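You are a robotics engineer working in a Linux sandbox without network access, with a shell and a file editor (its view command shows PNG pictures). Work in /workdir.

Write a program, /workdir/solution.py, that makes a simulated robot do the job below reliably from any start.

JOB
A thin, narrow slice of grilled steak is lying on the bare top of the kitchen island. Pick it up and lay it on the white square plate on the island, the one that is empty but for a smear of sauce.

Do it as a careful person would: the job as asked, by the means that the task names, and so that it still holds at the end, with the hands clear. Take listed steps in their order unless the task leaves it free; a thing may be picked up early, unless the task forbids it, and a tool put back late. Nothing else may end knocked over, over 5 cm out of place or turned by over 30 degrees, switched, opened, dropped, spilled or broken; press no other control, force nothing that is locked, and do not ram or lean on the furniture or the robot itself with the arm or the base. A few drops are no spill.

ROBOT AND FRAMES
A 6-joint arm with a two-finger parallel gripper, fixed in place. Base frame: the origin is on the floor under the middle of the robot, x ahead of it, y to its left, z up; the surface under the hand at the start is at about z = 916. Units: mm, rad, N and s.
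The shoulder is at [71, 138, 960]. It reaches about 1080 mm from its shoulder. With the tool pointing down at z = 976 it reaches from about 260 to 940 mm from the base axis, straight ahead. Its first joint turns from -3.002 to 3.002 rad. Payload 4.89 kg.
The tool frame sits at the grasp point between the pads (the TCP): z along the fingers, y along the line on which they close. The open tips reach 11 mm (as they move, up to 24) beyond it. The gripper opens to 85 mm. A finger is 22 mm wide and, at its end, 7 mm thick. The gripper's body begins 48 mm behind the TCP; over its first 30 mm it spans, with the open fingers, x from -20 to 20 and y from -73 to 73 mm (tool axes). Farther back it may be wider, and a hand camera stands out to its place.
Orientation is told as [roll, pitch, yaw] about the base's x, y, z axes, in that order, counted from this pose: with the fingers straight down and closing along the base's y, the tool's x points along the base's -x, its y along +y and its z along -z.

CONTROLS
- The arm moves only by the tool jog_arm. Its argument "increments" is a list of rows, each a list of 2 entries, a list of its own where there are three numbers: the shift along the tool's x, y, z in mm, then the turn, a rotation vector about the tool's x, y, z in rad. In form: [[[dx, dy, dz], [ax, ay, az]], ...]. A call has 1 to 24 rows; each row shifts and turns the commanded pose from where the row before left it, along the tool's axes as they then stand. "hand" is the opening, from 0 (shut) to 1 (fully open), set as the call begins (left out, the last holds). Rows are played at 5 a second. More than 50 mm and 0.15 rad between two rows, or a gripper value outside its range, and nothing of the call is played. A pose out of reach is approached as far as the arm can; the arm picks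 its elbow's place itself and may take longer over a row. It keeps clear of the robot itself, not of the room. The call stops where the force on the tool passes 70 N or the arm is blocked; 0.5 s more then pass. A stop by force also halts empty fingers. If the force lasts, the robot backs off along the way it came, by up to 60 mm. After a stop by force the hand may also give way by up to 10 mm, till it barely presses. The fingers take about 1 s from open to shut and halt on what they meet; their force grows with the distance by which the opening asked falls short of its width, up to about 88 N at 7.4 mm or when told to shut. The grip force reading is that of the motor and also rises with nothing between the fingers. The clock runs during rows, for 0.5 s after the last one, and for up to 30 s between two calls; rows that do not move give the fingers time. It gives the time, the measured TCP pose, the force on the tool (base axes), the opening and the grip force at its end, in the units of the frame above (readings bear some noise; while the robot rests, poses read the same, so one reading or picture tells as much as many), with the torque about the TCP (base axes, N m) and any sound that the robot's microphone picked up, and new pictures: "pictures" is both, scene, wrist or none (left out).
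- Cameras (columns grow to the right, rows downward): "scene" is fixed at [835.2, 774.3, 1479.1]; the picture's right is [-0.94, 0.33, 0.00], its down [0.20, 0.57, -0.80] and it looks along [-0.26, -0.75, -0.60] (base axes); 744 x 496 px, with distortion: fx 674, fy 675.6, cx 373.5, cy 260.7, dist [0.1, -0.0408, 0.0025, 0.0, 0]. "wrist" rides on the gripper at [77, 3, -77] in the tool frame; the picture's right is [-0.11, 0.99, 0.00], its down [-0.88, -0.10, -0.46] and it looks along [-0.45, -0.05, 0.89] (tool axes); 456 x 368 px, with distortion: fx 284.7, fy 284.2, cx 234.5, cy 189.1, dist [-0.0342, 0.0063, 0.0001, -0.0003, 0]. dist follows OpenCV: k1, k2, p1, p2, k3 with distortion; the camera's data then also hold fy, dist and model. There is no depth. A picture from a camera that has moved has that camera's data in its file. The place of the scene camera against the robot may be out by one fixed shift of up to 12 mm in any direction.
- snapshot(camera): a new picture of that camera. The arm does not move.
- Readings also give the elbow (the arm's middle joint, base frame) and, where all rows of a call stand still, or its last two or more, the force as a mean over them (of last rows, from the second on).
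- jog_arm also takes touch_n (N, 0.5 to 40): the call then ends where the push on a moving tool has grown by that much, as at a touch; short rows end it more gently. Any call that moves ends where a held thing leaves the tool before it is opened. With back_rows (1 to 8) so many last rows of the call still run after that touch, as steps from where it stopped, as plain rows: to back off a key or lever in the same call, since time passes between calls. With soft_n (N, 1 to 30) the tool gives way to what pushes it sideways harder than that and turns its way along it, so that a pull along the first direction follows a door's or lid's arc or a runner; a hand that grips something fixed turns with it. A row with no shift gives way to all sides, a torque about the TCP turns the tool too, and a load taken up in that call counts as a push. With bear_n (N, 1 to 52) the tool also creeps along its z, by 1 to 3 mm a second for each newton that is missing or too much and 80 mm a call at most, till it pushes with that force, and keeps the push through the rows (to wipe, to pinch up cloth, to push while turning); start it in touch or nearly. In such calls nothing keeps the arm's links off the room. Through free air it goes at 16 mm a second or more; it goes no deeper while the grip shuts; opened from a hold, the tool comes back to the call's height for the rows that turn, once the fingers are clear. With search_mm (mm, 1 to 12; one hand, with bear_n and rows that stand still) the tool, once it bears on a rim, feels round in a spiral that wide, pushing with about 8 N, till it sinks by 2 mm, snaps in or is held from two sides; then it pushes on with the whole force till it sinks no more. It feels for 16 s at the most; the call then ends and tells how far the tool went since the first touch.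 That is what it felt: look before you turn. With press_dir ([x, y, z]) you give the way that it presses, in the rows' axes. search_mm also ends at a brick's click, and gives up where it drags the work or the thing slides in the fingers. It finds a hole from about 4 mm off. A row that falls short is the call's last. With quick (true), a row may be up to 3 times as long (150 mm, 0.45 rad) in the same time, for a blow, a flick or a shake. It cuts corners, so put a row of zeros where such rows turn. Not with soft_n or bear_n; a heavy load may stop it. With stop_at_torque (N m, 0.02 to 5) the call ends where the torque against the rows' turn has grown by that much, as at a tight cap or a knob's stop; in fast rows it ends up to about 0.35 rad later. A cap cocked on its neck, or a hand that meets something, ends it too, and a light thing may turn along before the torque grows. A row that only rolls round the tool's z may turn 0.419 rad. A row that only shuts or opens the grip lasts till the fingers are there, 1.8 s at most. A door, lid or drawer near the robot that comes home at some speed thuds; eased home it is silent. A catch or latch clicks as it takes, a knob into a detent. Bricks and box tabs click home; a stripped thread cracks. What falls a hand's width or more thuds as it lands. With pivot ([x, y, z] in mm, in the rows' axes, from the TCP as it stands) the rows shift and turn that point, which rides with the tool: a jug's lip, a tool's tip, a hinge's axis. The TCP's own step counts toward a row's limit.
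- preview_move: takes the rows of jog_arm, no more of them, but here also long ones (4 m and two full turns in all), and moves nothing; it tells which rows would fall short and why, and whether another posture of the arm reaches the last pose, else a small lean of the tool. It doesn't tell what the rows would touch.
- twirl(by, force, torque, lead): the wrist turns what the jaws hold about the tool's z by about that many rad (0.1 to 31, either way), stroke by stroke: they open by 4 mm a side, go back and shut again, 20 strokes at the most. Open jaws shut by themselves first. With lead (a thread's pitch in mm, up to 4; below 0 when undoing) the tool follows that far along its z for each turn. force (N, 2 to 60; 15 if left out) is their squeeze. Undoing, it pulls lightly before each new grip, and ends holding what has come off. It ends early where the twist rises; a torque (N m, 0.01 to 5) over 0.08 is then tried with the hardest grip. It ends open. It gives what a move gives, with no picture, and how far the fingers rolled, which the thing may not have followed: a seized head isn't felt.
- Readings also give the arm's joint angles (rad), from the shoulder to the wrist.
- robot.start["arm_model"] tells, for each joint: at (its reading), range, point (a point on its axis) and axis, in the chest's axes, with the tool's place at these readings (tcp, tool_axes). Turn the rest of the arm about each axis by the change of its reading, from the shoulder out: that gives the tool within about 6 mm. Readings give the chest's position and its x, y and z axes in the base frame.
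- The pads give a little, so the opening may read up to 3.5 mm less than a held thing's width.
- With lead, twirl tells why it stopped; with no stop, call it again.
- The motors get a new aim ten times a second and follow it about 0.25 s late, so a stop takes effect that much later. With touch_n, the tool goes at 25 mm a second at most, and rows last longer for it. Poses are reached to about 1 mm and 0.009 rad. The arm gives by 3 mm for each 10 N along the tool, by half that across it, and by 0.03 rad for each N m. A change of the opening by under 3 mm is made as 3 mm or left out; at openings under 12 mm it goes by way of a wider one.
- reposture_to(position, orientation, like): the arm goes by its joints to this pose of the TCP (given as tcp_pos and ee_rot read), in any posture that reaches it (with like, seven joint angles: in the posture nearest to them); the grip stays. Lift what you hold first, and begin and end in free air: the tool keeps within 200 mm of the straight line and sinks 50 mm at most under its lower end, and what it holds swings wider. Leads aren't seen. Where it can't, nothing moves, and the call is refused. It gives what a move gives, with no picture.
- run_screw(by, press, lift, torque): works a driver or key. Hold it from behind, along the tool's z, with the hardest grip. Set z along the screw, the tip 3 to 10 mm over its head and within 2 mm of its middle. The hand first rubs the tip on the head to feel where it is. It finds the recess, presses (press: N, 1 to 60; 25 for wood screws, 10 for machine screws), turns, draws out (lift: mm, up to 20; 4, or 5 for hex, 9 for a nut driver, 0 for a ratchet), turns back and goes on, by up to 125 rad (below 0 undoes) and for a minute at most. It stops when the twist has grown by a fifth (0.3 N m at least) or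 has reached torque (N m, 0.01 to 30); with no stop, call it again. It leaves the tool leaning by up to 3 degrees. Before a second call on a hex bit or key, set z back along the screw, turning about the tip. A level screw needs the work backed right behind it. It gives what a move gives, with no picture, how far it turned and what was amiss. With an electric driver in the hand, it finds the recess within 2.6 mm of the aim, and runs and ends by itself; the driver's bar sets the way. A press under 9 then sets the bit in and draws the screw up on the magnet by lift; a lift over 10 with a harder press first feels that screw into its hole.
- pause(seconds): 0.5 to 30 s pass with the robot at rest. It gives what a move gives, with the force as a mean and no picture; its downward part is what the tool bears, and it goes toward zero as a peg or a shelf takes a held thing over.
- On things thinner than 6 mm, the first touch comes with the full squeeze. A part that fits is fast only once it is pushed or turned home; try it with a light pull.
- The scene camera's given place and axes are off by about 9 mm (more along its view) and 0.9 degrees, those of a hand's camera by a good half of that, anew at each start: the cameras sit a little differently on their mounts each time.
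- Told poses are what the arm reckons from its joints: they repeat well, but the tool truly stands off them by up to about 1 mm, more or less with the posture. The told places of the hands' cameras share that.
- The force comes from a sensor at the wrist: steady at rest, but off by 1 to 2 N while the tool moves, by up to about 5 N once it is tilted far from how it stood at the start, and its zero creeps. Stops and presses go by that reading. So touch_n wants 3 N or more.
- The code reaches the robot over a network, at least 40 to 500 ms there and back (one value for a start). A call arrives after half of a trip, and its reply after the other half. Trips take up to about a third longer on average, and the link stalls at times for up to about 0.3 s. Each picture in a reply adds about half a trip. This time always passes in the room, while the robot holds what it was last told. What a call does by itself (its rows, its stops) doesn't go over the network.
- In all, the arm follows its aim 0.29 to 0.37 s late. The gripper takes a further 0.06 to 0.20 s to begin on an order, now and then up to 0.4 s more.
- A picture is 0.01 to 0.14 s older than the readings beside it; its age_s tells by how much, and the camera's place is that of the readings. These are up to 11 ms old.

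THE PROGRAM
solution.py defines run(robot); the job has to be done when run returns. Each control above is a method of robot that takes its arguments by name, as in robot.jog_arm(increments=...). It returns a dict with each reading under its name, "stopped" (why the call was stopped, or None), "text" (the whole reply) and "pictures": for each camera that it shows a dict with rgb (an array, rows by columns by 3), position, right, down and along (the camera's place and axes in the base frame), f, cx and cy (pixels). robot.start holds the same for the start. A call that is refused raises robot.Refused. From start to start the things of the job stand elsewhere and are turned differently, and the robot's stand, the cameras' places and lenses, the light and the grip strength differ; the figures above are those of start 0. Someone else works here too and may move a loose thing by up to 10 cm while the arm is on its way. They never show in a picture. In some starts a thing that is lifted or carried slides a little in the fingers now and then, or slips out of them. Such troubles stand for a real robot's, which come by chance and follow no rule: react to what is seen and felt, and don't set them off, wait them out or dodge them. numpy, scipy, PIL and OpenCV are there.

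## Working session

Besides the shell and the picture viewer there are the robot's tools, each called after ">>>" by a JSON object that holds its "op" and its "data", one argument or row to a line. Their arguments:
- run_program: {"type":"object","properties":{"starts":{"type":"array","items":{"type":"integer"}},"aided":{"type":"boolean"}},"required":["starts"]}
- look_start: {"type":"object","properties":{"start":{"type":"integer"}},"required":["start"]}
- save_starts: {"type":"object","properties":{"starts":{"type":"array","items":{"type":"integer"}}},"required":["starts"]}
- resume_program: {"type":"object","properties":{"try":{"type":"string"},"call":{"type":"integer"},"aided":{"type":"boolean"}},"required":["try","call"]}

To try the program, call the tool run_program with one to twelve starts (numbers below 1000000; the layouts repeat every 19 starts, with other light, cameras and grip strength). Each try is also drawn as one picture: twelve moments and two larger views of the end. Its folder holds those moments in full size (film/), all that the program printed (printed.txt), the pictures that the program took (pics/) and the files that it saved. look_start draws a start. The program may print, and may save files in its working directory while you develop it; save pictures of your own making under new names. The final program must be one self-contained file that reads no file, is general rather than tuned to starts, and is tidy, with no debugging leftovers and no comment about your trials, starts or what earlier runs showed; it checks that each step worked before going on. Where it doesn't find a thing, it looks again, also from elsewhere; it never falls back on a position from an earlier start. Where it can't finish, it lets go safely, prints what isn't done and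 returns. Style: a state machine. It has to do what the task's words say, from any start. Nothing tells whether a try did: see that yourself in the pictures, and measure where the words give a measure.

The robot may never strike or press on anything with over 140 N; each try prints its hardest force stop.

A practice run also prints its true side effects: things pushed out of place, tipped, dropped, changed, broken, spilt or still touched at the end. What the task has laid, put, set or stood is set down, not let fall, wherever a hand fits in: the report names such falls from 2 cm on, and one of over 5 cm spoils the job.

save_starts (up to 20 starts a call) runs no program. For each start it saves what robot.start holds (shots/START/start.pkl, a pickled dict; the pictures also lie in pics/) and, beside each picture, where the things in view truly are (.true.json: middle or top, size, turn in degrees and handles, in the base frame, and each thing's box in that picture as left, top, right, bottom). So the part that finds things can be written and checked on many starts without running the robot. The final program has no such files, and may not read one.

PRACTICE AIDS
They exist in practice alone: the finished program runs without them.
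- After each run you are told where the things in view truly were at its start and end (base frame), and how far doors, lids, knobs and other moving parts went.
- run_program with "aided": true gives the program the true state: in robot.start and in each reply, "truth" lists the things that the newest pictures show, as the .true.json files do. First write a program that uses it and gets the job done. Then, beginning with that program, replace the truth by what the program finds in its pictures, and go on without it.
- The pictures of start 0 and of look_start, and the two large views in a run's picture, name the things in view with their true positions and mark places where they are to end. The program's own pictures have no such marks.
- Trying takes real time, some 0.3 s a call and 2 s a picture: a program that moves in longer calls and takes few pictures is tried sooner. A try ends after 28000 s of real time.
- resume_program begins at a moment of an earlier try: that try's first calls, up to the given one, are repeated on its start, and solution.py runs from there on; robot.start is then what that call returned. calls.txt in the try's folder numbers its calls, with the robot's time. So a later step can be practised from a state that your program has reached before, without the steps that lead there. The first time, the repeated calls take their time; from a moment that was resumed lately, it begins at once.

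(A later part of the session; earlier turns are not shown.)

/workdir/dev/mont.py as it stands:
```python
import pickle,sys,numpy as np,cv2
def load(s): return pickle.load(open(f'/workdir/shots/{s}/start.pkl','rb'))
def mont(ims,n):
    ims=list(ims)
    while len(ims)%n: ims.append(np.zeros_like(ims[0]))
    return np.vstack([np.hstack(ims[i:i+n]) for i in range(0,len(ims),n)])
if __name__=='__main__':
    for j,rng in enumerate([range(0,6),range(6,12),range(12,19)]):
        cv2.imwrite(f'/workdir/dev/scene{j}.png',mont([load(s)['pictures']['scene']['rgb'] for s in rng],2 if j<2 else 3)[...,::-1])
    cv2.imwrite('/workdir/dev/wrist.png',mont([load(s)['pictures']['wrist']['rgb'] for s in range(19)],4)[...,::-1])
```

```bash
cd /workdir; ls runs/006_start1; for s in 1 11 16; do grep -v '^ *$' runs/006_start$s/printed.txt | cut -c1-130; done; for s in 2 6 7 9 13; do echo == $s; grep -E 'close|lift|carry|down|touch|MOVED' runs/006_start$s/printed.txt | sed 's/\[[-0-9., ]*\] F/F/' | cut -c1-90; done
```

```text
calls.txt
film
film.png
log.pkl
pics
printed.txt
solution.py
    steak [487.0, 443.0, 926.0] 939.0 [928.0, 920.0, 921.0, 930.0]
over 2.5 [486.9, 443.4, 1205.4] [-0.002, 0.002, 0.002] F [0.0, -1.0, 0.3] op 85.3 0.0 
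    steak [487.0, 443.0, 926.0] 939.0 [928.0, 920.0, 921.0, 930.0]
near 4.3 [487.5, 442.7, 1006.9] [0.002, -0.003, 0.138] F [0.3, -0.6, 0.2] op 85.3 0.1 
    steak [487.0, 443.0, 926.0] 939.0 [928.0, 920.0, 921.0, 930.0]
near 5.6 [487.7, 443.2, 960.7] [0.002, 0.0, 0.138] F [0.1, -0.6, 0.7] op 77.2 0.1 
touch 8.3 [486.5, 442.7, 929.9] [0.0, 0.0, 0.138] F [0.4, -0.1, 1.0] op 77.2 0.0 stopped in row 10: the force on the tool changed 
    steak [487.0, 443.0, 926.0] 939.0 [928.0, 920.0, 921.0, 930.0]
up 9.3 [486.8, 443.3, 939.1] [0.002, -0.002, 0.138] F [-0.5, -0.2, -0.2] op 77.2 0.0 
close 54 10.9 [486.9, 443.2, 939.2] [0.002, -0.002, 0.138] F [-0.5, -0.6, -0.3] op 54.3 0.4 
close 50 16.8 [486.9, 443.1, 939.4] [0.002, -0.002, 0.138] F [-0.4, -0.5, 0.0] op 50.4 0.5 
close 46 18.2 [487.2, 443.3, 939.6] [0.002, -0.002, 0.138] F [-0.5, -0.3, 0.6] op 45.5 2.2 
close 42 19.5 [487.3, 443.3, 939.5] [0.002, -0.002, 0.138] F [-0.4, -0.6, 1.9] op 42.1 4.6 
lift 21.3 [486.4, 443.4, 981.8] [-0.005, 0.005, 0.138] F [-0.1, -0.4, -1.5] op 42.1 2.9 
    steak [486.0, 443.0, 965.0] 980.0 [964.0, 955.0, 958.0, 965.0]
carry 24.1 [685.2, 453.4, 981.7] [0.0, 0.001, 0.139] F [-0.3, -0.3, -1.6] op 42.1 3.4 
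    steak [685.0, 453.0, 964.0] 980.0 [963.0, 954.0, 956.0, 966.0]
down 27.8 [685.6, 453.7, 946.8] [0.0, 0.0, 0.139] F [-0.3, -0.6, 0.3] op 42.1 4.0 stopped in row 14: the force on the tool changed
    steak [685.0, 453.0, 932.0] 946.0 [933.0, 926.0, 927.0, 934.0]
open 29.4 [685.7, 453.7, 946.7] [0.0, 0.0, 0.139] F [-0.2, -0.5, -0.1] op 72.0 0.1 
away 31.9 [623.5, 452.6, 1189.3] [0.0, -0.002, 0.138] F [-0.3, -0.7, -0.6] op 72.0 0.0 
    steak [685.0, 454.0, 932.0] 945.0 [934.0, 926.0, 927.0, 936.0]
    steak [554.0, 380.0, 927.0] 940.0 [929.0, 922.0, 923.0, 932.0]
over 4.4 [553.8, 379.2, 1207.4] [0.0, -0.002, 0.0] F [-0.2, 0.5, 0.8] op 85.3 0.0 
    steak [554.0, 380.0, 927.0] 940.0 [929.0, 922.0, 923.0, 932.0]
near 7.5 [553.2, 380.9, 1007.4] [-0.004, 0.004, 0.028] F [-0.4, 1.1, -0.1] op 85.3 0.0 
    steak [554.0, 380.0, 927.0] 940.0 [929.0, 922.0, 923.0, 932.0]
near 9.0 [554.2, 380.1, 962.1] [0.009, -0.002, 0.028] F [-0.6, 0.6, 0.8] op 77.2 0.2 
touch 11.8 [554.7, 380.7, 931.4] [0.0, -0.005, 0.028] F [-0.1, 0.4, 1.8] op 77.2 0.3 stopped in row 10: the force on the tool chan
    steak [554.0, 380.0, 927.0] 940.0 [929.0, 922.0, 923.0, 932.0]
up 13.0 [553.8, 379.2, 940.0] [-0.003, 0.004, 0.028] F [-0.8, 1.0, 0.0] op 77.2 0.1 
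close 54 14.7 [553.7, 379.7, 940.3] [-0.003, 0.004, 0.028] F [-0.4, 0.6, -0.1] op 54.4 0.0 
close 50 20.8 [553.7, 379.7, 940.4] [-0.003, 0.004, 0.028] F [-0.6, 0.3, 0.5] op 50.3 0.9 
close 46 22.5 [553.9, 379.9, 941.0] [-0.003, 0.004, 0.028] F [-0.8, 0.7, 1.7] op 43.9 3.6 
lift 24.5 [553.3, 379.4, 982.9] [-0.003, 0.004, 0.028] F [-0.4, 0.0, -0.5] op 43.5 2.7 
    steak [554.0, 379.0, 966.0] 981.0 [965.0, 956.0, 958.0, 968.0]
carry 27.4 [714.5, 318.6, 983.9] [0.0, -0.005, 0.028] F [-0.7, 0.9, -0.3] op 43.5 2.9 
    steak [715.0, 319.0, 966.0] 982.0 [966.0, 956.0, 958.0, 968.0]
down 31.3 [715.4, 319.2, 947.6] [0.009, -0.002, 0.028] F [-0.3, 0.5, 1.7] op 43.9 2.9 stopped in row 15: the force on the tool cha
    steak [716.0, 319.0, 933.0] 947.0 [935.0, 928.0, 928.0, 935.0]
open 33.3 [715.4, 319.2, 947.8] [0.009, -0.002, 0.028] F [-0.3, 1.2, 0.9] op 72.8 0.0 
away 36.0 [653.6, 320.4, 1190.9] [-0.002, 0.0, 0.028] F [-0.1, 0.2, -0.1] op 72.8 0.0 
    steak [716.0, 319.0, 933.0] 946.0 [935.0, 928.0, 929.0, 938.0]
    steak [528.0, 309.0, 921.0] 934.0 [923.0, 915.0, 916.0, 925.0]
over 3.8 [527.7, 308.6, 1201.3] [0.0, -0.002, 0.0] F [0.1, -0.4, -0.3] op 85.2 0.1 
    steak [528.0, 309.0, 921.0] 934.0 [923.0, 915.0, 916.0, 925.0]
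near 6.9 [526.9, 309.7, 1001.1] [0.005, 0.002, 0.058] F [-0.1, -0.7, -0.4] op 85.2 0.1 
    steak [528.0, 309.0, 921.0] 934.0 [923.0, 915.0, 916.0, 925.0]
near 8.5 [528.2, 308.9, 955.9] [-0.007, 0.001, 0.058] F [0.0, -0.1, -0.2] op 77.2 0.1 
touch 11.4 [528.6, 309.2, 925.4] [0.0, -0.005, 0.049] F [-0.4, -0.2, 0.6] op 77.2 0.2 stopped in row 10: the force on the tool cha
    steak [528.0, 309.0, 921.0] 934.0 [923.0, 915.0, 916.0, 925.0]
up 12.7 [527.7, 308.3, 933.9] [0.0, 0.007, 0.056] F [0.0, -0.1, -0.3] op 77.2 0.0 
close 54 14.4 [527.6, 308.3, 934.0] [0.0, 0.007, 0.056] F [0.1, -0.1, -0.3] op 54.4 0.1 
close 50 15.9 [527.7, 308.3, 934.1] [0.0, 0.007, 0.056] F [0.0, 0.0, 0.2] op 50.4 1.3 
close 46 17.5 [527.6, 308.3, 934.4] [0.0, 0.007, 0.056] F [-0.2, -0.5, 0.7] op 46.4 2.2 
close 42 19.0 [527.4, 308.2, 934.9] [0.0, 0.007, 0.056] F [0.1, -0.4, 1.3] op 43.2 3.2 
close 38 20.5 [527.4, 308.2, 934.8] [0.0, 0.007, 0.056] F [-0.1, -0.1, 2.3] op 40.4 5.6 
lift 22.4 [528.0, 309.1, 976.5] [0.0, -0.007, 0.056] F [-0.2, -0.4, -1.2] op 40.0 4.4 
    steak [528.0, 309.0, 960.0] 975.0 [961.0, 950.0, 952.0, 961.0]
carry 25.6 [724.9, 340.7, 977.3] [0.004, 0.007, 0.056] F [-0.7, -0.4, -1.1] op 40.0 4.5 
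    steak [725.0, 341.0, 960.0] 975.0 [959.0, 950.0, 953.0, 960.0]
down 29.7 [725.5, 340.0, 942.1] [-0.002, 0.0, 0.056] F [-0.6, -0.2, 0.5] op 40.0 3.9 stopped in row 14: the force on the tool chan
    steak [725.0, 340.0, 927.0] 942.0 [929.0, 921.0, 922.0, 929.0]
open 31.6 [725.5, 340.0, 942.2] [-0.002, 0.0, 0.056] F [-0.3, -0.1, -0.3] op 72.4 0.0 
away 34.3 [664.0, 339.7, 1185.3] [-0.002, -0.002, 0.056] F [-0.2, 0.0, -0.5] op 72.0 0.1 
    steak [725.0, 340.0, 927.0] 940.0 [929.0, 921.0, 922.0, 931.0]
== 2
touch 8.3 [518.0, 390.1, 920.5] F [0.1, 1.2, 0.8] op 77.2 0.4 stopped in row 11: the force
close 54 10.9 [517.8, 390.0, 929.2] F [0.2, 0.4, -0.7] op 54.4 0.1 
close 50 12.1 [517.8, 390.0, 929.3] F [0.2, 0.3, -0.2] op 50.3 0.3 
close 46 13.5 [517.8, 390.0, 929.6] F [-0.3, 0.3, 0.3] op 46.4 2.4 
close 42 14.8 [517.7, 389.9, 930.2] F [0.0, 0.3, 0.8] op 43.2 3.9 
lift 16.6 [519.3, 389.8, 972.0] F [-0.1, 0.2, -1.6] op 42.8 3.3 
carry 19.4 [712.8, 341.6, 972.7] F [-0.3, 0.7, -1.5] op 42.8 3.2 
down 23.2 [712.9, 341.4, 936.6] F [0.2, 0.6, 0.5] op 42.8 3.3 stopped in row 15: the force
== 6
touch 10.4 [563.6, 368.8, 927.5] F [-0.1, -0.4, 0.7] op 77.2 0.1 stopped in row 11: the fo
close 54 13.5 [564.4, 369.0, 936.5] F [-0.4, -0.5, -0.1] op 54.4 0.0 
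close 50 15.1 [564.4, 368.9, 936.6] F [-0.1, -0.9, 0.3] op 50.4 0.7 
close 46 16.6 [564.1, 368.8, 937.2] F [-0.2, -0.4, 1.2] op 44.4 3.1 
close 42 18.2 [564.1, 368.8, 937.0] F [0.0, -0.4, 1.9] op 42.4 4.2 
lift 20.2 [563.9, 368.8, 979.0] F [0.6, 0.3, -1.6] op 42.0 3.0 
carry 23.4 [754.7, 374.1, 980.2] F [-0.6, -0.2, -0.9] op 42.0 3.0 
down 27.5 [754.9, 374.0, 944.2] F [0.1, -0.3, -0.4] op 42.0 3.8 stopped in row 15: the for
== 7
touch 10.3 [511.2, 391.3, 922.3] F [-0.1, 0.4, 1.3] op 77.3 0.2 stopped in row 10: the for
close 54 13.8 [510.2, 391.6, 930.9] F [-0.4, 0.6, -0.6] op 54.4 0.0 
close 50 19.8 [510.2, 391.7, 931.0] F [-0.5, 0.5, 0.0] op 50.4 0.8 
close 46 21.2 [510.2, 391.7, 931.4] F [-0.3, 0.6, 0.6] op 46.4 1.8 
close 42 22.6 [510.3, 391.7, 931.9] F [-0.5, 0.5, 1.1] op 42.8 4.2 
lift 24.3 [510.9, 391.0, 973.0] F [-0.4, 0.4, -1.1] op 42.4 3.0 
carry 27.5 [728.5, 416.0, 975.3] F [-0.5, 0.1, -1.0] op 42.4 3.1 
down 31.5 [728.7, 417.0, 938.5] F [-0.6, 0.5, 0.4] op 42.4 3.4 stopped in row 16: the forc
== 9
touch 8.6 [590.3, 297.5, 932.0] F [0.7, 0.7, 0.9] op 77.2 0.3 stopped in row 10: the force
close 54 11.4 [589.6, 296.8, 940.8] F [0.2, -0.2, -0.5] op 54.4 0.0 
close 50 12.8 [589.6, 296.9, 941.1] F [0.3, 0.3, 0.3] op 48.4 1.4 
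close 46 14.2 [589.6, 296.9, 941.4] F [0.3, -0.1, 0.4] op 45.6 2.1 
close 42 16.3 [589.6, 296.9, 941.1] F [0.3, 0.4, 2.9] op 42.0 3.9 
lift 18.1 [590.4, 297.0, 983.8] F [0.2, 0.2, -1.0] op 41.6 3.4 
carry 21.1 [767.8, 259.4, 983.5] F [-0.2, 0.7, -0.6] op 41.6 3.4 
down 25.0 [767.9, 259.7, 949.8] F [-0.3, 0.4, 0.4] op 37.2 4.9 stopped in row 15: the forc
== 13
touch 10.8 [457.0, 467.3, 933.6] F [0.4, 0.6, 1.4] op 77.2 0.5 stopped in row 10: the forc
close 54 13.2 [456.7, 467.3, 942.2] F [-0.3, 0.1, 0.3] op 54.3 0.0 
close 50 19.1 [456.7, 467.3, 942.3] F [-0.3, 0.1, 0.7] op 50.5 0.6 
close 46 20.4 [456.7, 467.4, 943.0] F [-0.2, 0.4, 1.7] op 44.8 2.6 
close 42 21.7 [456.7, 467.4, 943.5] F [-0.1, 0.2, 1.8] op 41.3 4.7 
lift 23.4 [456.9, 466.4, 984.6] F [-0.2, -0.3, -0.3] op 41.3 3.3 
carry 26.3 [645.3, 458.9, 984.2] F [-0.4, 0.3, 0.0] op 41.3 3.9 
down 30.0 [645.3, 457.9, 950.0] F [0.0, -0.2, 1.7] op 41.3 4.5 stopped in row 15: the forc
```

```bash
cd /workdir; python - <<'E'
import sys,pickle,cv2,numpy as np,glob
sys.path.insert(0,'dev')
from mont import mont
ims=[]
for s in (1,2,6,7,9,11,13,16):
    L=pickle.load(open(glob.glob(f'runs/006_start{s}/**/log.pkl',recursive=True)[0],'rb'))
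    ims+=[L[i]['pictures']['wrist']['rgb'] for i in (1,2,3,4,5,7)]
m=mont(ims,6)
cv2.imwrite('dev/m.png',cv2.resize(m,None,fx=.55,fy=.55,interpolation=cv2.INTER_AREA)[...,::-1])
E
```

```text
(no output)
```

View /workdir/dev/m.png

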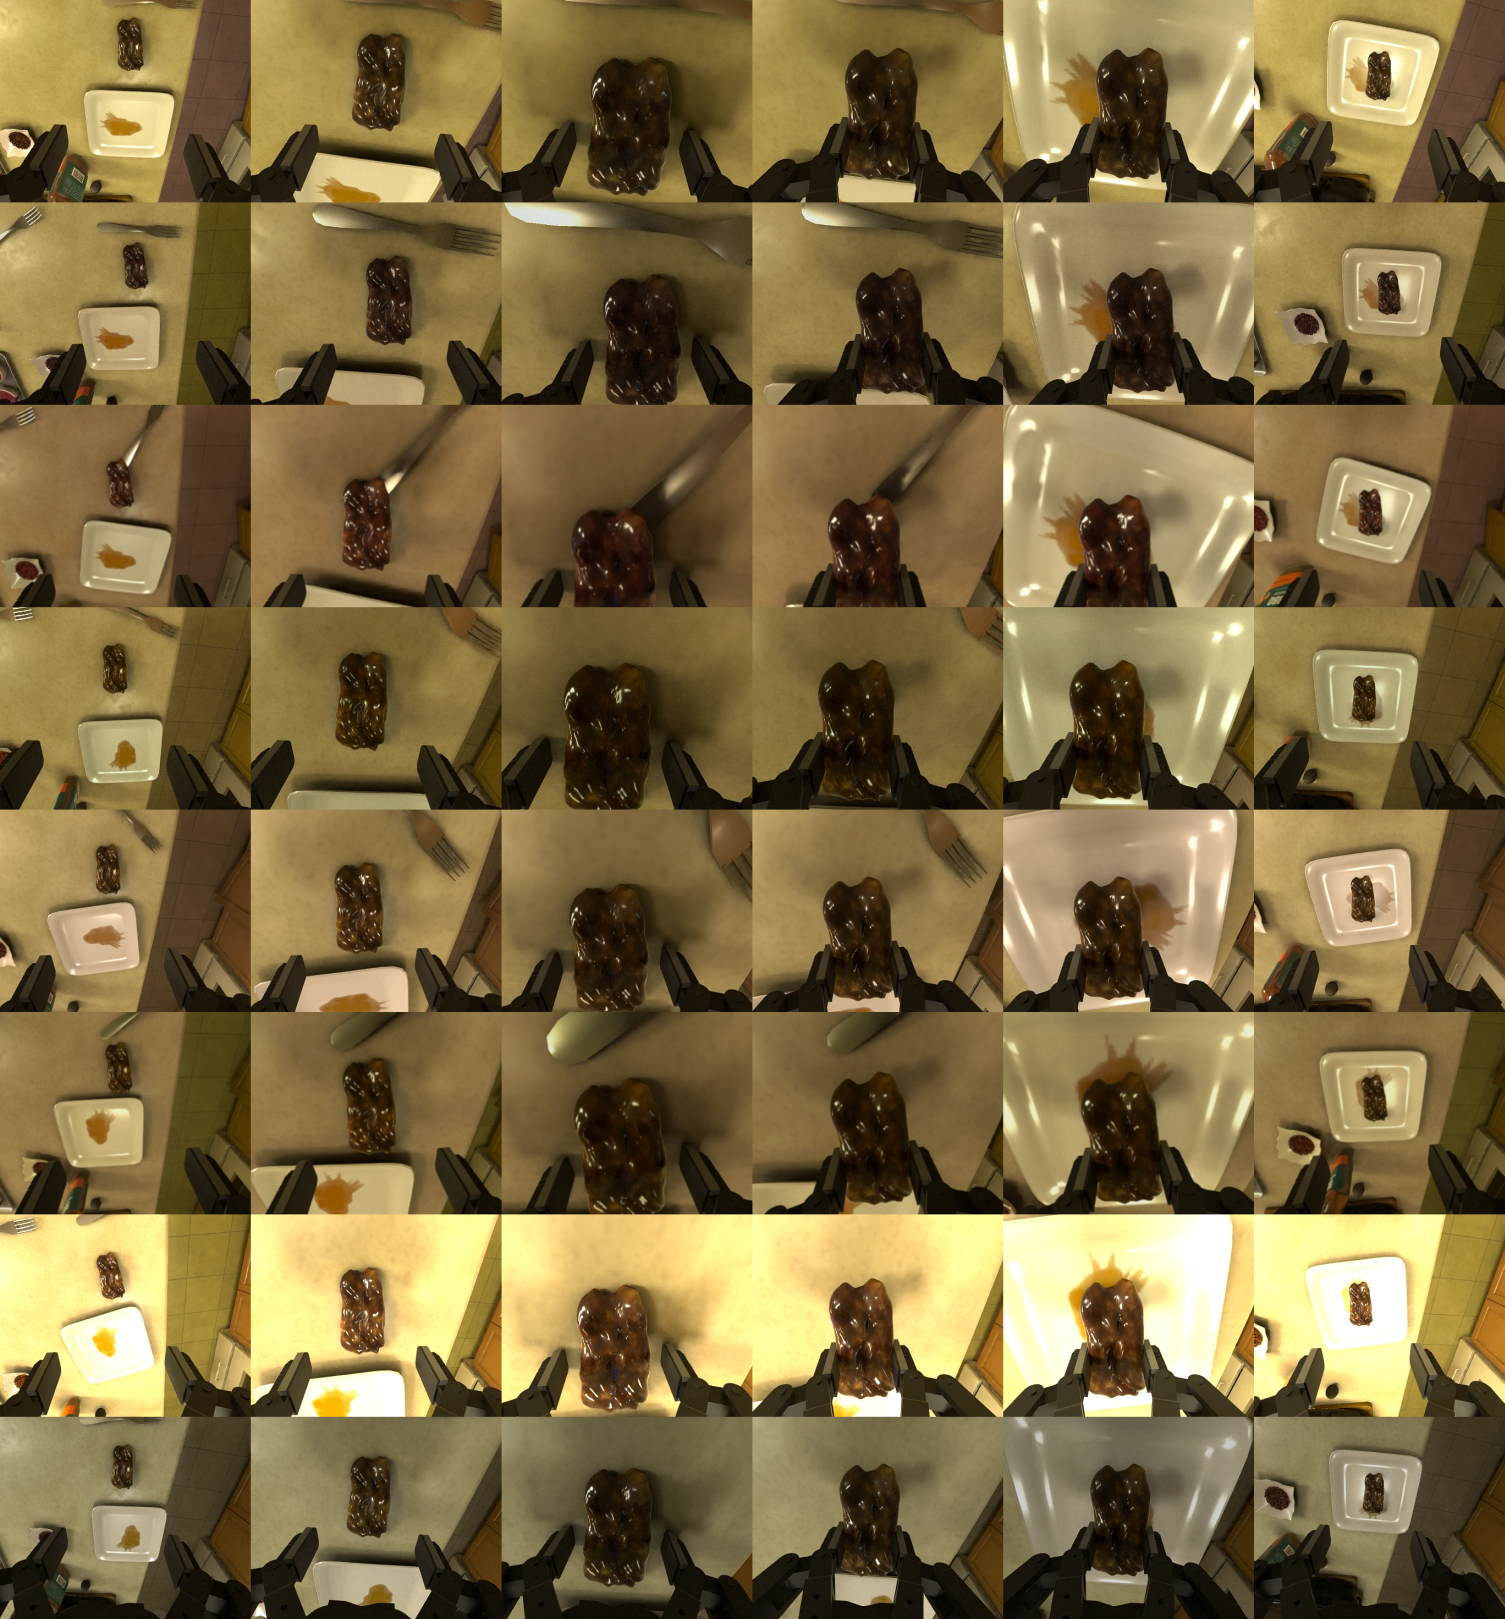

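```bash
cd /workdir; cp solution.py dev/aided.py; cat > dev/vision.py <<'E'
"""Lay the slice of grilled steak on the white square plate.

Pictures are redrawn as metric top views, in which the slice and the plate are
told by size, shape and colour. A state machine then picks the slice up with a
light grip and sets it down by touch. Units: mm, rad and N, in the base frame.
"""
from collections import namedtuple

import cv2
import numpy as np
from scipy.spatial.transform import Rotation

# The work: rough sizes, refined by the cameras and by touch.
NOMINAL_TOP_Z = 916.0
SLICE_LENGTH, SLICE_WIDTH = 112.0, 53.0
SLICE_OUTLINE_HEIGHT = 11.0
PLATE_SIDE, PLATE_FLOOR_SIDE = 213.0, 150.0
PLATE_RIM_HEIGHT, PLATE_FLOOR_HEIGHT = 25.0, 6.0

# The robot.
TOOL_DOWN = np.diag([-1.0, 1.0, -1.0])
FULL_OPENING = 85.0
FINGER_WIDTH, FINGER_THICKNESS = 22.0, 7.0
MIN_REACH, MAX_REACH = 270.0, 930.0
WORK_CENTRE, WORK_RADIUS = np.array([600.0, 100.0]), 650.0

Slice = namedtuple("Slice", "xy yaw length width outline score")
Plate = namedtuple("Plate", "xy yaw score sides")


# ---------------------------------------------------------------- geometry

def turn_2d(yaw):
    """Matrix whose columns are the x and y axes turned by yaw."""
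    c, s = np.cos(yaw), np.sin(yaw)
    return np.array([[c, -s], [s, c]])


def tool_axes(rpy):
    return Rotation.from_euler("xyz", rpy).as_matrix() @ TOOL_DOWN


def tip_length(opening):
    """How far the finger tips, which swing on an arc, reach beyond the TCP."""
    link = 57.0
    return 24.0 - link + np.sqrt(link ** 2 - (opening / 2 - 6.0) ** 2)


def disc(diameter):
    size = int(diameter) | 1
    return cv2.getStructuringElement(cv2.MORPH_ELLIPSE, (size, size))


# ------------------------------------------------------------------ vision

class View:
    """One camera's picture, with the fingers masked out."""

    def __init__(self, reading, camera):
        picture = reading["pictures"][camera]
        self.rgb = np.asarray(picture["rgb"], np.float32)
        self.position = np.asarray(picture["position"], float)
        self.axes = np.array([picture[k] for k in ("right", "down", "along")], float)
        self.focal = np.array([picture["f"], picture.get("fy", picture["f"])])
        self.middle = np.array([picture["cx"], picture["cy"]])
        self.dist = picture.get("dist", np.zeros(5))
        self.clear = np.ones(self.rgb.shape[:2], np.uint8)
        self.tcp = np.array(reading["tcp_pos"])
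        self.tool = tool_axes(reading["ee_rot"])
        inner, tip = reading["opening"] / 2 - 2, tip_length(reading["opening"]) + 2
        for side in (-1, 1):
            self.hide([(x, side * y, tip) for x in (-13, 13) for y in (inner, inner + 14)]
                      + [(x, side * y, -35) for x in (-18, 18) for y in (inner - 4, inner + 36)])

    def hide(self, tool_points):
        """Mask out the convex body with these corners, given in the tool frame."""
        pixels, ahead = self.project(self.tcp + np.array(tool_points) @ self.tool.T)
        if ahead.sum() >= 3:
            cv2.fillConvexPoly(self.clear, cv2.convexHull(pixels[ahead].astype(np.int32)), 0)

    def project(self, points):
        local = (points - self.position) @ self.axes.T
        depth = np.maximum(local[..., 2], 1.0)
        x, y = local[..., 0] / depth, local[..., 1] / depth
        r2 = np.minimum(x * x + y * y, 3.0)
        k1, k2, p1, p2, k3 = self.dist
        radial = 1 + r2 * (k1 + r2 * (k2 + r2 * k3))
        bent = np.stack([x * radial + 2 * p1 * x * y + p2 * (r2 + 2 * x * x),
                         y * radial + 2 * p2 * x * y + p1 * (r2 + 2 * y * y)], -1)
        return bent * self.focal + self.middle, (local[..., 2] > 1.0) & (r2 < 3.0)


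class TopView:
    """A square patch of the level plane at height z, as a view shows it."""

    def __init__(self, view, centre, radius, z, scale, yaw=0.0):
        self.centre, self.scale, self.turn = np.asarray(centre, float), scale, turn_2d(yaw)
        self.half = int(radius / scale)
        steps = np.arange(2 * self.half + 1)
        self.xy = self.to_base(np.stack(np.meshgrid(steps, steps), -1))
        pixels, ahead = view.project(np.dstack([self.xy, np.full(self.xy.shape[:2], z)]))
        pixels = np.where(ahead[..., None], pixels, -10).astype(np.float32)
        self.rgb = cv2.remap(view.rgb, pixels, None, cv2.INTER_LINEAR,
                             borderMode=cv2.BORDER_REPLICATE)
        self.seen = cv2.remap(view.clear, pixels, None, cv2.INTER_NEAREST)

    def to_base(self, pixels):
        return self.centre + (np.asarray(pixels) - self.half) * self.scale @ self.turn.T


def measure_slice(top, tone, slope, contour):
    """The Slice that a dark blob is, or None if it does not look like one."""
    short, long = np.sort(cv2.minAreaRect(contour)[1]) * top.scale
    moments = cv2.moments(contour)
    if not (0.72 < long / SLICE_LENGTH < 1.4 and 0.55 < short / SLICE_WIDTH < 1.65
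            and long > 1.35 * short and moments["m00"] * top.scale ** 2 > 0.7 * long * short):
        return None
    body = cv2.drawContours(np.zeros_like(top.seen), [contour], 0, 1, -1)
    fringe = cv2.dilate(body, disc(6 / top.scale))
    edge = fringe > body
    around = (cv2.dilate(body, disc(28 / top.scale)) > fringe) & (top.seen > 0)
    if top.seen[edge].mean() < 0.9 or not around.any():
        return None
    inside = body > 0
    darkness = np.median(tone[around]) - np.median(tone[inside])
    red, green, blue = np.median(top.rgb[inside], axis=0) + 2
    brown = red > 1.5 * blue and red > 1.1 * green
    if darkness < 0.55 or not brown:
        return None
    sharpness = slope[contour[:, 0, 1], contour[:, 0, 0]].mean()
    misfit = (np.log(long / SLICE_LENGTH) / 0.2) ** 2 + (np.log(short / SLICE_WIDTH) / 0.4) ** 2
    middle = np.array([moments["m10"], moments["m01"]]) / moments["m00"]
    yaw = 0.5 * np.arctan2(2 * moments["mu11"], moments["mu20"] - moments["mu02"])
    return Slice(top.to_base(middle), yaw, long, short, top.to_base(contour[:, 0]),
                 sharpness * np.exp(-0.5 * misfit))


def find_slices(view, centre, radius, z):
    """Dark brown oblongs of the slice's size around centre, the likeliest first."""
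    top = TopView(view, centre, radius, z, 1.0 if radius < 200 else 2.0)
    tone = cv2.medianBlur(np.log(top.rgb[..., 0] + top.rgb[..., 1] + 12), 3)
    smooth = cv2.GaussianBlur(tone, (0, 0), 1.0)
    slope = np.hypot(*np.gradient(smooth, top.scale))
    found = []
    for level in np.arange(tone.min() + 0.2, tone.max() - 0.2, 0.08):
        dark = ((tone < level) & (top.seen > 0)).astype(np.uint8)
        dark = cv2.morphologyEx(dark, cv2.MORPH_CLOSE, disc(6 / top.scale))
        for spot in cv2.findContours(dark, cv2.RETR_LIST, cv2.CHAIN_APPROX_SIMPLE)[0]:
            if cv2.contourArea(spot) * top.scale ** 2 < 0.25 * SLICE_LENGTH * SLICE_WIDTH:
                cv2.drawContours(dark, [spot], 0, 1, -1)  # glints on the glaze
        dark = cv2.morphologyEx(dark, cv2.MORPH_OPEN, disc(24 / top.scale))  # cutlery, shadows
        for contour in cv2.findContours(dark, cv2.RETR_LIST, cv2.CHAIN_APPROX_NONE)[0]:
            found.append(measure_slice(top, tone, slope, contour))
    best = []
    for one in sorted(filter(None, found), key=lambda s: -s.score):
        if (MIN_REACH < np.linalg.norm(one.xy) < MAX_REACH
                and all(np.linalg.norm(one.xy - other.xy) > 40 for other in best)):
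            best.append(one)
    return best


def rim_support(top):
    """For a plate centred on each pixel and square to the top view: the share of
    each of its four sides that runs along an edge, and the share that is in view."""
    tone = cv2.GaussianBlur(np.log(top.rgb + 20), (0, 0), 1.5 / top.scale)
    seen = cv2.erode(top.seen, disc(5)).astype(np.float32)
    straight, shift = int(0.8 * PLATE_SIDE / top.scale) | 1, round(PLATE_SIDE / 2 / top.scale)
    slopes = [np.abs(np.gradient(tone, top.scale, axis=axis)).max(-1) for axis in (0, 1)]
    slack = int(9 / top.scale) | 1
    support, in_view = [], []
    for axis in (0, 1):
        edge = np.clip((slopes[axis] - 2 * slopes[1 - axis] - 0.004) / 0.02, 0, 1) * seen
        along = (straight, 1) if axis == 0 else (1, straight)
        across = np.ones((slack, 1) if axis == 0 else (1, slack), np.uint8)
        line = cv2.blur(edge, along, borderType=cv2.BORDER_CONSTANT)
        line = 0.8 * cv2.dilate(line, across) + 0.2 * line
        for image, sides in ((line, support),
                             (cv2.blur(seen, along, borderType=cv2.BORDER_CONSTANT), in_view)):
            for step in (-shift, shift):
                sides.append(np.roll(np.pad(image, shift), step, axis)[shift:-shift, shift:-shift])
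    return np.array(support), np.array(in_view)


def looks_like_plate(view, plate, z):
    """Pale all over, but for a patch with the colour of sauce."""
    top = TopView(view, plate.xy, 0.65 * PLATE_SIDE, z, 3.0, plate.yaw)
    out = np.abs((top.xy - plate.xy) @ top.turn).max(-1) / (PLATE_SIDE / 2)
    inside, around = (top.rgb[part & (top.seen > 0)] + 5 for part in (out < 0.9, out > 1.1))
    if len(inside) < 300 or len(around) < 30:
        return False
    whiteness = inside[:, 2] / inside[:, 0]
    sauce = np.mean(whiteness < 0.85 * np.median(whiteness))
    return np.percentile(inside[:, 2], 70) > np.median(around[:, 2]) and sauce > 0.01


def fit_plate(view, centre, radius, z, yaw, scale):
    """The best place for a plate's rim with this yaw."""
    top = TopView(view, centre, radius + 0.6 * PLATE_SIDE, z, scale, yaw)
    support, in_view = rim_support(top)
    score = (support - 0.25 * (in_view - support).clip(0)).mean(0)
    row, column = np.unravel_index(score.argmax(), score.shape)
    return Plate(top.to_base([column, row]), yaw, score[row, column], support[:, row, column])


def find_plate(view, centre, radius, z):
    """The square plate around centre, if the view shows at least three of its sides."""
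    rough = [fit_plate(view, centre, radius, z, yaw, 2.5) for yaw in np.radians(range(0, 90, 3))]
    for guess in sorted(rough, key=lambda p: -p.score)[:4]:
        plate = max((fit_plate(view, guess.xy, 12, z, guess.yaw + change, 1.5)
                     for change in np.radians(range(-2, 3))), key=lambda p: p.score)
        if plate.score > 0.0 and looks_like_plate(view, plate, z):
            return plate
    return None
E
cat > dev/ev.py <<'E'
import sys,pickle,json,glob,time,numpy as np
sys.path.insert(0,'/workdir/dev')
from vision import *
np.set_printoptions(precision=2,suppress=True,linewidth=200)
for s in range(79):
    d=pickle.load(open(f'/workdir/shots/{s}/start.pkl','rb'))
    T={t['name']:t for t in json.load(open(f'/workdir/shots/{s}/pics/000_scene.true.json'))['things']}
    v=View(d,'scene'); t0=time.time()
    S=find_slices(v,WORK_CENTRE,WORK_RADIUS,927); t1=time.time()
    P=find_plate(v,WORK_CENTRE,WORK_RADIUS,941); t2=time.time()
    c=np.array(T['small grilled steak']['centre'][:2]); p=np.array(T['square plate']['centre'][:2])
    print(s,' | '.join('e%.0f %.0fx%.0f s%.3f'%(np.linalg.norm(x.xy-c),x.length,x.width,x.score) for x in S),' P',P and ('e%.0f s%.2f m%.2f'%(np.linalg.norm(P.xy-p),P.score,P.sides.min())), T['square plate']['size'][0] if T['square plate']['size'][0]!=213 else '')
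print(t1-t0,t2-t1)
E
python dev/ev.py
```

```text
0 e5 96x58 s0.055 | e310 86x40 s0.025  P e8 s0.77 m0.29 
1 e8 110x57 s0.099  P e4 s1.00 m1.00 
2 e22 100x68 s0.086  P e23 s0.89 m0.85 
3 e22 101x59 s0.062 | e441 87x49 s0.032  P e17 s0.99 m0.96 
4 e5 110x64 s0.088 | e297 86x36 s0.025  P e2 s0.99 m0.98 
5 e19 100x69 s0.060 | e519 95x47 s0.042  P e13 s0.73 m0.45 
6   P e38 s0.91 m0.83 
7 e30 111x56 s0.101 | e525 120x69 s0.076 | e322 91x40 s0.038  P e28 s0.97 m0.96 
8 e55 117x69 s0.063  P e47 s0.88 m0.80 
9 e14 113x60 s0.085 | e677 109x36 s0.058 | e454 88x29 s0.028  P e20 s1.00 m1.00 
10 e539 100x59 s0.068 | e25 100x66 s0.065 | e367 94x50 s0.041 | e418 85x40 s0.037 | e520 95x30 s0.018 | e365 81x32 s0.011  P e17 s0.77 m0.52 
11 e28 110x74 s0.070 | e357 93x52 s0.054  P e25 s0.98 m0.95 
12 e4 108x57 s0.081 | e347 119x38 s0.067 | e107 98x36 s0.031  P e12 s0.88 m0.72 
13 e11 102x59 s0.069 | e399 99x33 s0.037  P e13 s0.98 m0.94 
14 e37 107x62 s0.078 | e589 93x42 s0.038 | e119 84x34 s0.011  P e31 s0.88 m0.80 
15 e5 112x66 s0.081 | e203 84x31 s0.010  P e4 s1.00 m1.00 
16 e23 102x56 s0.080 | e744 124x76 s0.051 | e524 150x62 s0.025  P e30 s0.90 m0.79 
17 e385 103x55 s0.072 | e29 113x59 s0.071 | e382 86x34 s0.023  P e25 s0.98 m0.95 
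18 e13 106x58 s0.063 | e494 129x77 s0.039  P e7 s1.00 m1.00 
19 e22 107x52 s0.062 | e269 154x32 s0.013  P e21 s1.00 m1.00 
20 e29 102x69 s0.060 | e364 94x49 s0.037 | e209 153x30 s0.014  P e20 s0.84 m0.49 
21 e16 105x55 s0.071  P e13 s0.99 m0.98 
22 e15 106x55 s0.071 | e568 122x86 s0.039 | e413 130x80 s0.027  P e14 s1.00 m1.00 
23 e22 104x60 s0.055  P e13 s1.00 m1.00 
24 e54 99x58 s0.065 | e163 93x34 s0.022  P e33 s0.73 m0.46 
25 e14 110x60 s0.063  P e14 s0.99 m0.98 
26 e10 109x52 s0.078  P e7 s1.00 m1.00 
27 e19 111x64 s0.086 | e112 101x37 s0.036 | e217 84x31 s0.009  P e17 s1.00 m1.00 
28 e3 108x52 s0.086  P e4 s0.99 m0.98 
29 e21 106x54 s0.097  P e18 s1.00 m1.00 
30 e9 102x60 s0.076  P e12 s0.98 m0.95 
31 e11 112x55 s0.093  P e9 s1.00 m1.00 
32 e20 110x61 s0.072  P e12 s1.00 m0.99 
33 e5 104x58 s0.073  P e0 s1.00 m1.00 
34 e13 105x63 s0.064 | e354 96x43 s0.061  P e12 s0.82 m0.54 
35 e14 108x64 s0.067 | e296 83x31 s0.008 | e102 82x30 s0.006  P e12 s1.00 m0.99 
36 e13 105x55 s0.092 | e373 110x34 s0.059  P e21 s0.99 m0.97 
37 e283 109x47 s0.100 | e324 120x36 s0.045 | e18 105x72 s0.044 | e548 89x47 s0.036 | e709 94x37 s0.035  P e5 s0.99 m0.97 
38 e27 110x68 s0.055 | e598 110x33 s0.042  P e25 s0.96 m0.89 
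39 e16 103x63 s0.079 | e393 110x46 s0.054  P e14 s1.00 m0.99 
40 e7 108x63 s0.075  P e8 s1.00 m1.00 
41 e24 101x52 s0.090 | e524 122x54 s0.041 | e466 108x76 s0.035 | e521 155x65 s0.017  P e20 s0.99 m0.98 
42 e19 104x62 s0.087 | e513 119x34 s0.043 | e289 82x32 s0.009  P e20 s0.99 m0.98 
43 e592 119x57 s0.092 | e16 101x68 s0.063 | e539 95x44 s0.041 | e941 137x49 s0.037  P e11 s0.82 m0.43 
44 e5 102x72 s0.048 | e524 151x70 s0.028  P e9 s0.80 m0.43 
45 e4 104x52 s0.079  P e7 s0.95 m0.84 
46 e16 109x55 s0.081 | e571 82x38 s0.014  P e2 s0.83 m0.78 
47 e22 105x55 s0.085  P e24 s1.00 m1.00 
48 e367 108x47 s0.108 | e21 105x63 s0.073 | e350 110x32 s0.039  P e16 s0.94 m0.81 
49 e7 94x60 s0.057 | e492 118x72 s0.051  P e5 s0.80 m0.50 
50 e18 104x54 s0.077 | e465 98x61 s0.060 | e272 138x34 s0.041 | e529 83x61 s0.017  P e18 s0.99 m0.96 
51 e11 106x52 s0.090  P e10 s0.95 m0.85 
52 e345 94x66 s0.059 | e19 100x66 s0.057  P e15 s0.91 m0.81 
53 e26 108x62 s0.083 | e603 134x46 s0.075 | e296 104x66 s0.029  P e27 s1.00 m1.00 
54 e12 102x58 s0.074 | e346 104x70 s0.059 | e284 88x31 s0.015  P e13 s0.99 m0.99 
55 e547 95x54 s0.058 | e41 98x72 s0.056 | e226 102x30 s0.042 | e506 152x71 s0.022 | e339 85x39 s0.019  P e33 s0.78 m0.42 
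56 e48 110x56 s0.078  P e35 s0.89 m0.82 
57 e21 106x64 s0.066 | e304 86x35 s0.027 | e335 134x70 s0.025 | e532 83x60 s0.017 | e260 81x32 s0.007  P e20 s0.99 m0.97 
58 e40 107x74 s0.064  P e44 s1.00 m1.00 
59 e2 106x73 s0.079 | e258 81x32 s0.009  P e3 s1.00 m0.99 
60 e477 136x68 s0.059 | e38 100x74 s0.057  P e597 s0.56 m0.03 
61 e16 103x54 s0.076 | e551 92x42 s0.046  P e10 s0.99 m0.99 
62 e9 105x60 s0.077  P e15 s1.00 m1.00 
63 e13 102x71 s0.059 | e317 100x53 s0.057 | e258 130x68 s0.050 | e553 101x30 s0.031 | e1040 134x30 s0.018  P e19 s1.00 m1.00 
64 e336 99x40 s0.067 | e30 102x66 s0.059  P e24 s0.98 m0.95 
65 e9 105x71 s0.067  P e8 s1.00 m1.00 
66 e21 106x60 s0.074  P e18 s0.99 m0.97 
67 e14 104x49 s0.069  P e10 s1.00 m0.99 
68 e14 108x64 s0.093 | e367 101x60 s0.076  P e17 s1.00 m1.00 
69 e28 111x53 s0.103 | e292 101x38 s0.041 | e349 89x55 s0.027 | e121 149x30 s0.015  P e39 s0.89 m0.78 
70 e16 105x59 s0.086  P e25 s1.00 m1.00 
71 e28 110x77 s0.063  P e30 s1.00 m1.00 
72 e9 103x52 s0.092 | e343 151x53 s0.031  P e7 s0.99 m0.99 
73 e6 108x50 s0.068 | e329 134x31 s0.027  P e3 s1.00 m1.00 
74 e9 114x65 s0.049  P e5 s0.99 m0.98 
75 e28 104x54 s0.085 | e158 82x30 s0.006  P e22 s0.94 m0.81 
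76 e319 103x50 s0.085 | e6 108x70 s0.060 | e577 94x43 s0.037 | e544 148x72 s0.025  P e10 s0.92 m0.88 
77 e22 100x67 s0.057  P e23 s0.93 m0.88 
78 e16 95x69 s0.044 | e435 90x42 s0.025  P e12 s1.00 m0.99 
0.1673572063446045 1.8917245864868164
```

```bash
cd /workdir; cat > dev/data.py <<'E'
import pickle,json,glob,numpy as np
def items():
    """(name, reading, camera, steak centre, plate centre, top z, phase)"""
    for s in sorted(int(x.split('/')[-1]) for x in glob.glob('/workdir/shots/*')):
        d=pickle.load(open(f'/workdir/shots/{s}/start.pkl','rb'))
        T={t['name']:t for t in json.load(open(f'/workdir/shots/{s}/pics/000_scene.true.json'))['things']}
        for cam in ('scene','wrist'):
            yield f's{s}',d,cam,np.array(T['small grilled steak']['centre']),np.array(T['square plate']['centre']),T['square plate']['foot_top_z'][0],'start'
    for f in sorted(glob.glob('/workdir/runs/006*/log.pkl')):
        L=pickle.load(open(f,'rb')); T={}
        for d,ph in zip(L,'start over near touch lift carry down away'.split()):
            tr=d['truth']; T.update({t['name']:t for t in (tr if isinstance(tr,list) else tr['things'])})
            if ph=='start': continue
            for cam in d['pictures']:
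                yield 'r'+f.split('/')[-2][9:],d,cam,np.array(T['small grilled steak']['centre']),np.array(T['square plate']['centre']),T['square plate']['foot_top_z'][0],ph
E
cat > dev/ev2.py <<'E'
import sys
sys.path.insert(0,'/workdir/dev')
from vision import *
from data import items
from mont import mont
np.set_printoptions(precision=2,suppress=True,linewidth=200)
F={0:[],1:[]};ims=[]
for n,d,cam,c,p,zt,ph in items():
    if ph not in('start','over','near','away'): continue
    v=View(d,cam)
    for x in find_slices(v,WORK_CENTRE,WORK_RADIUS,927):
        ok=int(np.linalg.norm(x.xy-c[:2])<60)
        top=TopView(v,x.xy,110,927,2.)
        cnt=np.round((x.outline-x.xy)/2+top.half).astype(np.int32)
        body=cv2.drawContours(np.zeros_like(top.seen),[cnt],0,1,-1)
        tone=np.log(top.rgb[...,0]+top.rgb[...,1]+12)
        ring=(cv2.dilate(body,disc(20))>cv2.dilate(body,disc(8)))&(top.seen>0)
        ins=body>0; core=cv2.erode(body,disc(7))>0
        m=np.median(tone[ins]); r,g,b=np.median(top.rgb[ins],0)+2; R,G,B=np.median(top.rgb[ring],0)+2
        hp=np.abs(tone-cv2.GaussianBlur(tone,(0,0),2))
        F[ok].append([np.median(tone[ring])-m,np.percentile(tone[ring],20)-m,hp[core].mean(),r/g/(R/G),g/b/(G/B),r/g,r/b,x.length,x.width,body.sum()*4/x.length/x.width])
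        if not ok:
            im=top.rgb.astype(np.uint8).copy(); cv2.drawContours(im,[cnt],0,(0,255,255),1); cv2.putText(im,n+cam[0],(2,10),0,.4,(255,255,255)); ims.append((x.score,im))
print('dark dark20 tex relrg relgb rg rb L W fill')
for k in (1,0): print(k,len(F[k]));print(np.percentile(F[k],[0,2,10,50,90,98,100],axis=0))
ims.sort(key=lambda a:-a[0])
cv2.imwrite('dev/m.png',mont([i for _,i in ims[:72]],12)[...,::-1])
E
python dev/ev2.py; python -c "
import cv2,numpy as np
cv2.imwrite('/workdir/dev/m2.png',np.hstack([cv2.imread(f'/workdir/shots/{s}/pics/000_scene.png') for s in (60,55)]))"
```

```text
dark dark20 tex relrg relgb rg rb L W fill
1 159
[[  0.62   0.45   0.09   1.12   0.85   1.24   2.    82.52  43.52   0.75]
 [  0.68   0.52   0.1    1.15   0.93   1.33   2.46  95.28  48.19   0.77]
 [  0.75   0.61   0.11   1.21   1.04   1.4    2.74 100.13  51.68   0.8 ]
 [  0.88   0.78   0.15   1.29   1.38   1.54   3.47 105.37  56.44   0.84]
 [  1.06   0.95   0.19   1.37   2.45   1.69   6.73 112.95  68.52   0.88]
 [  1.2    1.13   0.2    1.44   3.24   1.81   8.66 121.93  73.79   0.9 ]
 [  1.3    1.18   0.21   1.5    3.76   1.96   9.8  142.    76.77   0.94]]
0 138
[[  0.12  -0.39   0.02   0.77   0.4    1.09   1.65  80.99  29.47   0.74]
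 [  0.53  -0.12   0.03   0.84   0.55   1.11   1.72  81.36  29.8    0.75]
 [  0.59   0.05   0.03   0.96   0.9    1.14   1.86  83.2   30.46   0.76]
 [  0.78   0.5    0.07   1.05   1.11   1.3    2.49 101.23  40.27   0.83]
 [  1.17   0.79   0.11   2.22   1.64   2.79   7.87 139.62  69.87   0.89]
 [  1.47   1.03   0.18   3.8    3.68   5.06  26.91 152.06  77.9    0.92]
 [  1.67   1.37   0.2    4.54   7.84   5.42  37.98 155.02  86.27   0.93]]
```

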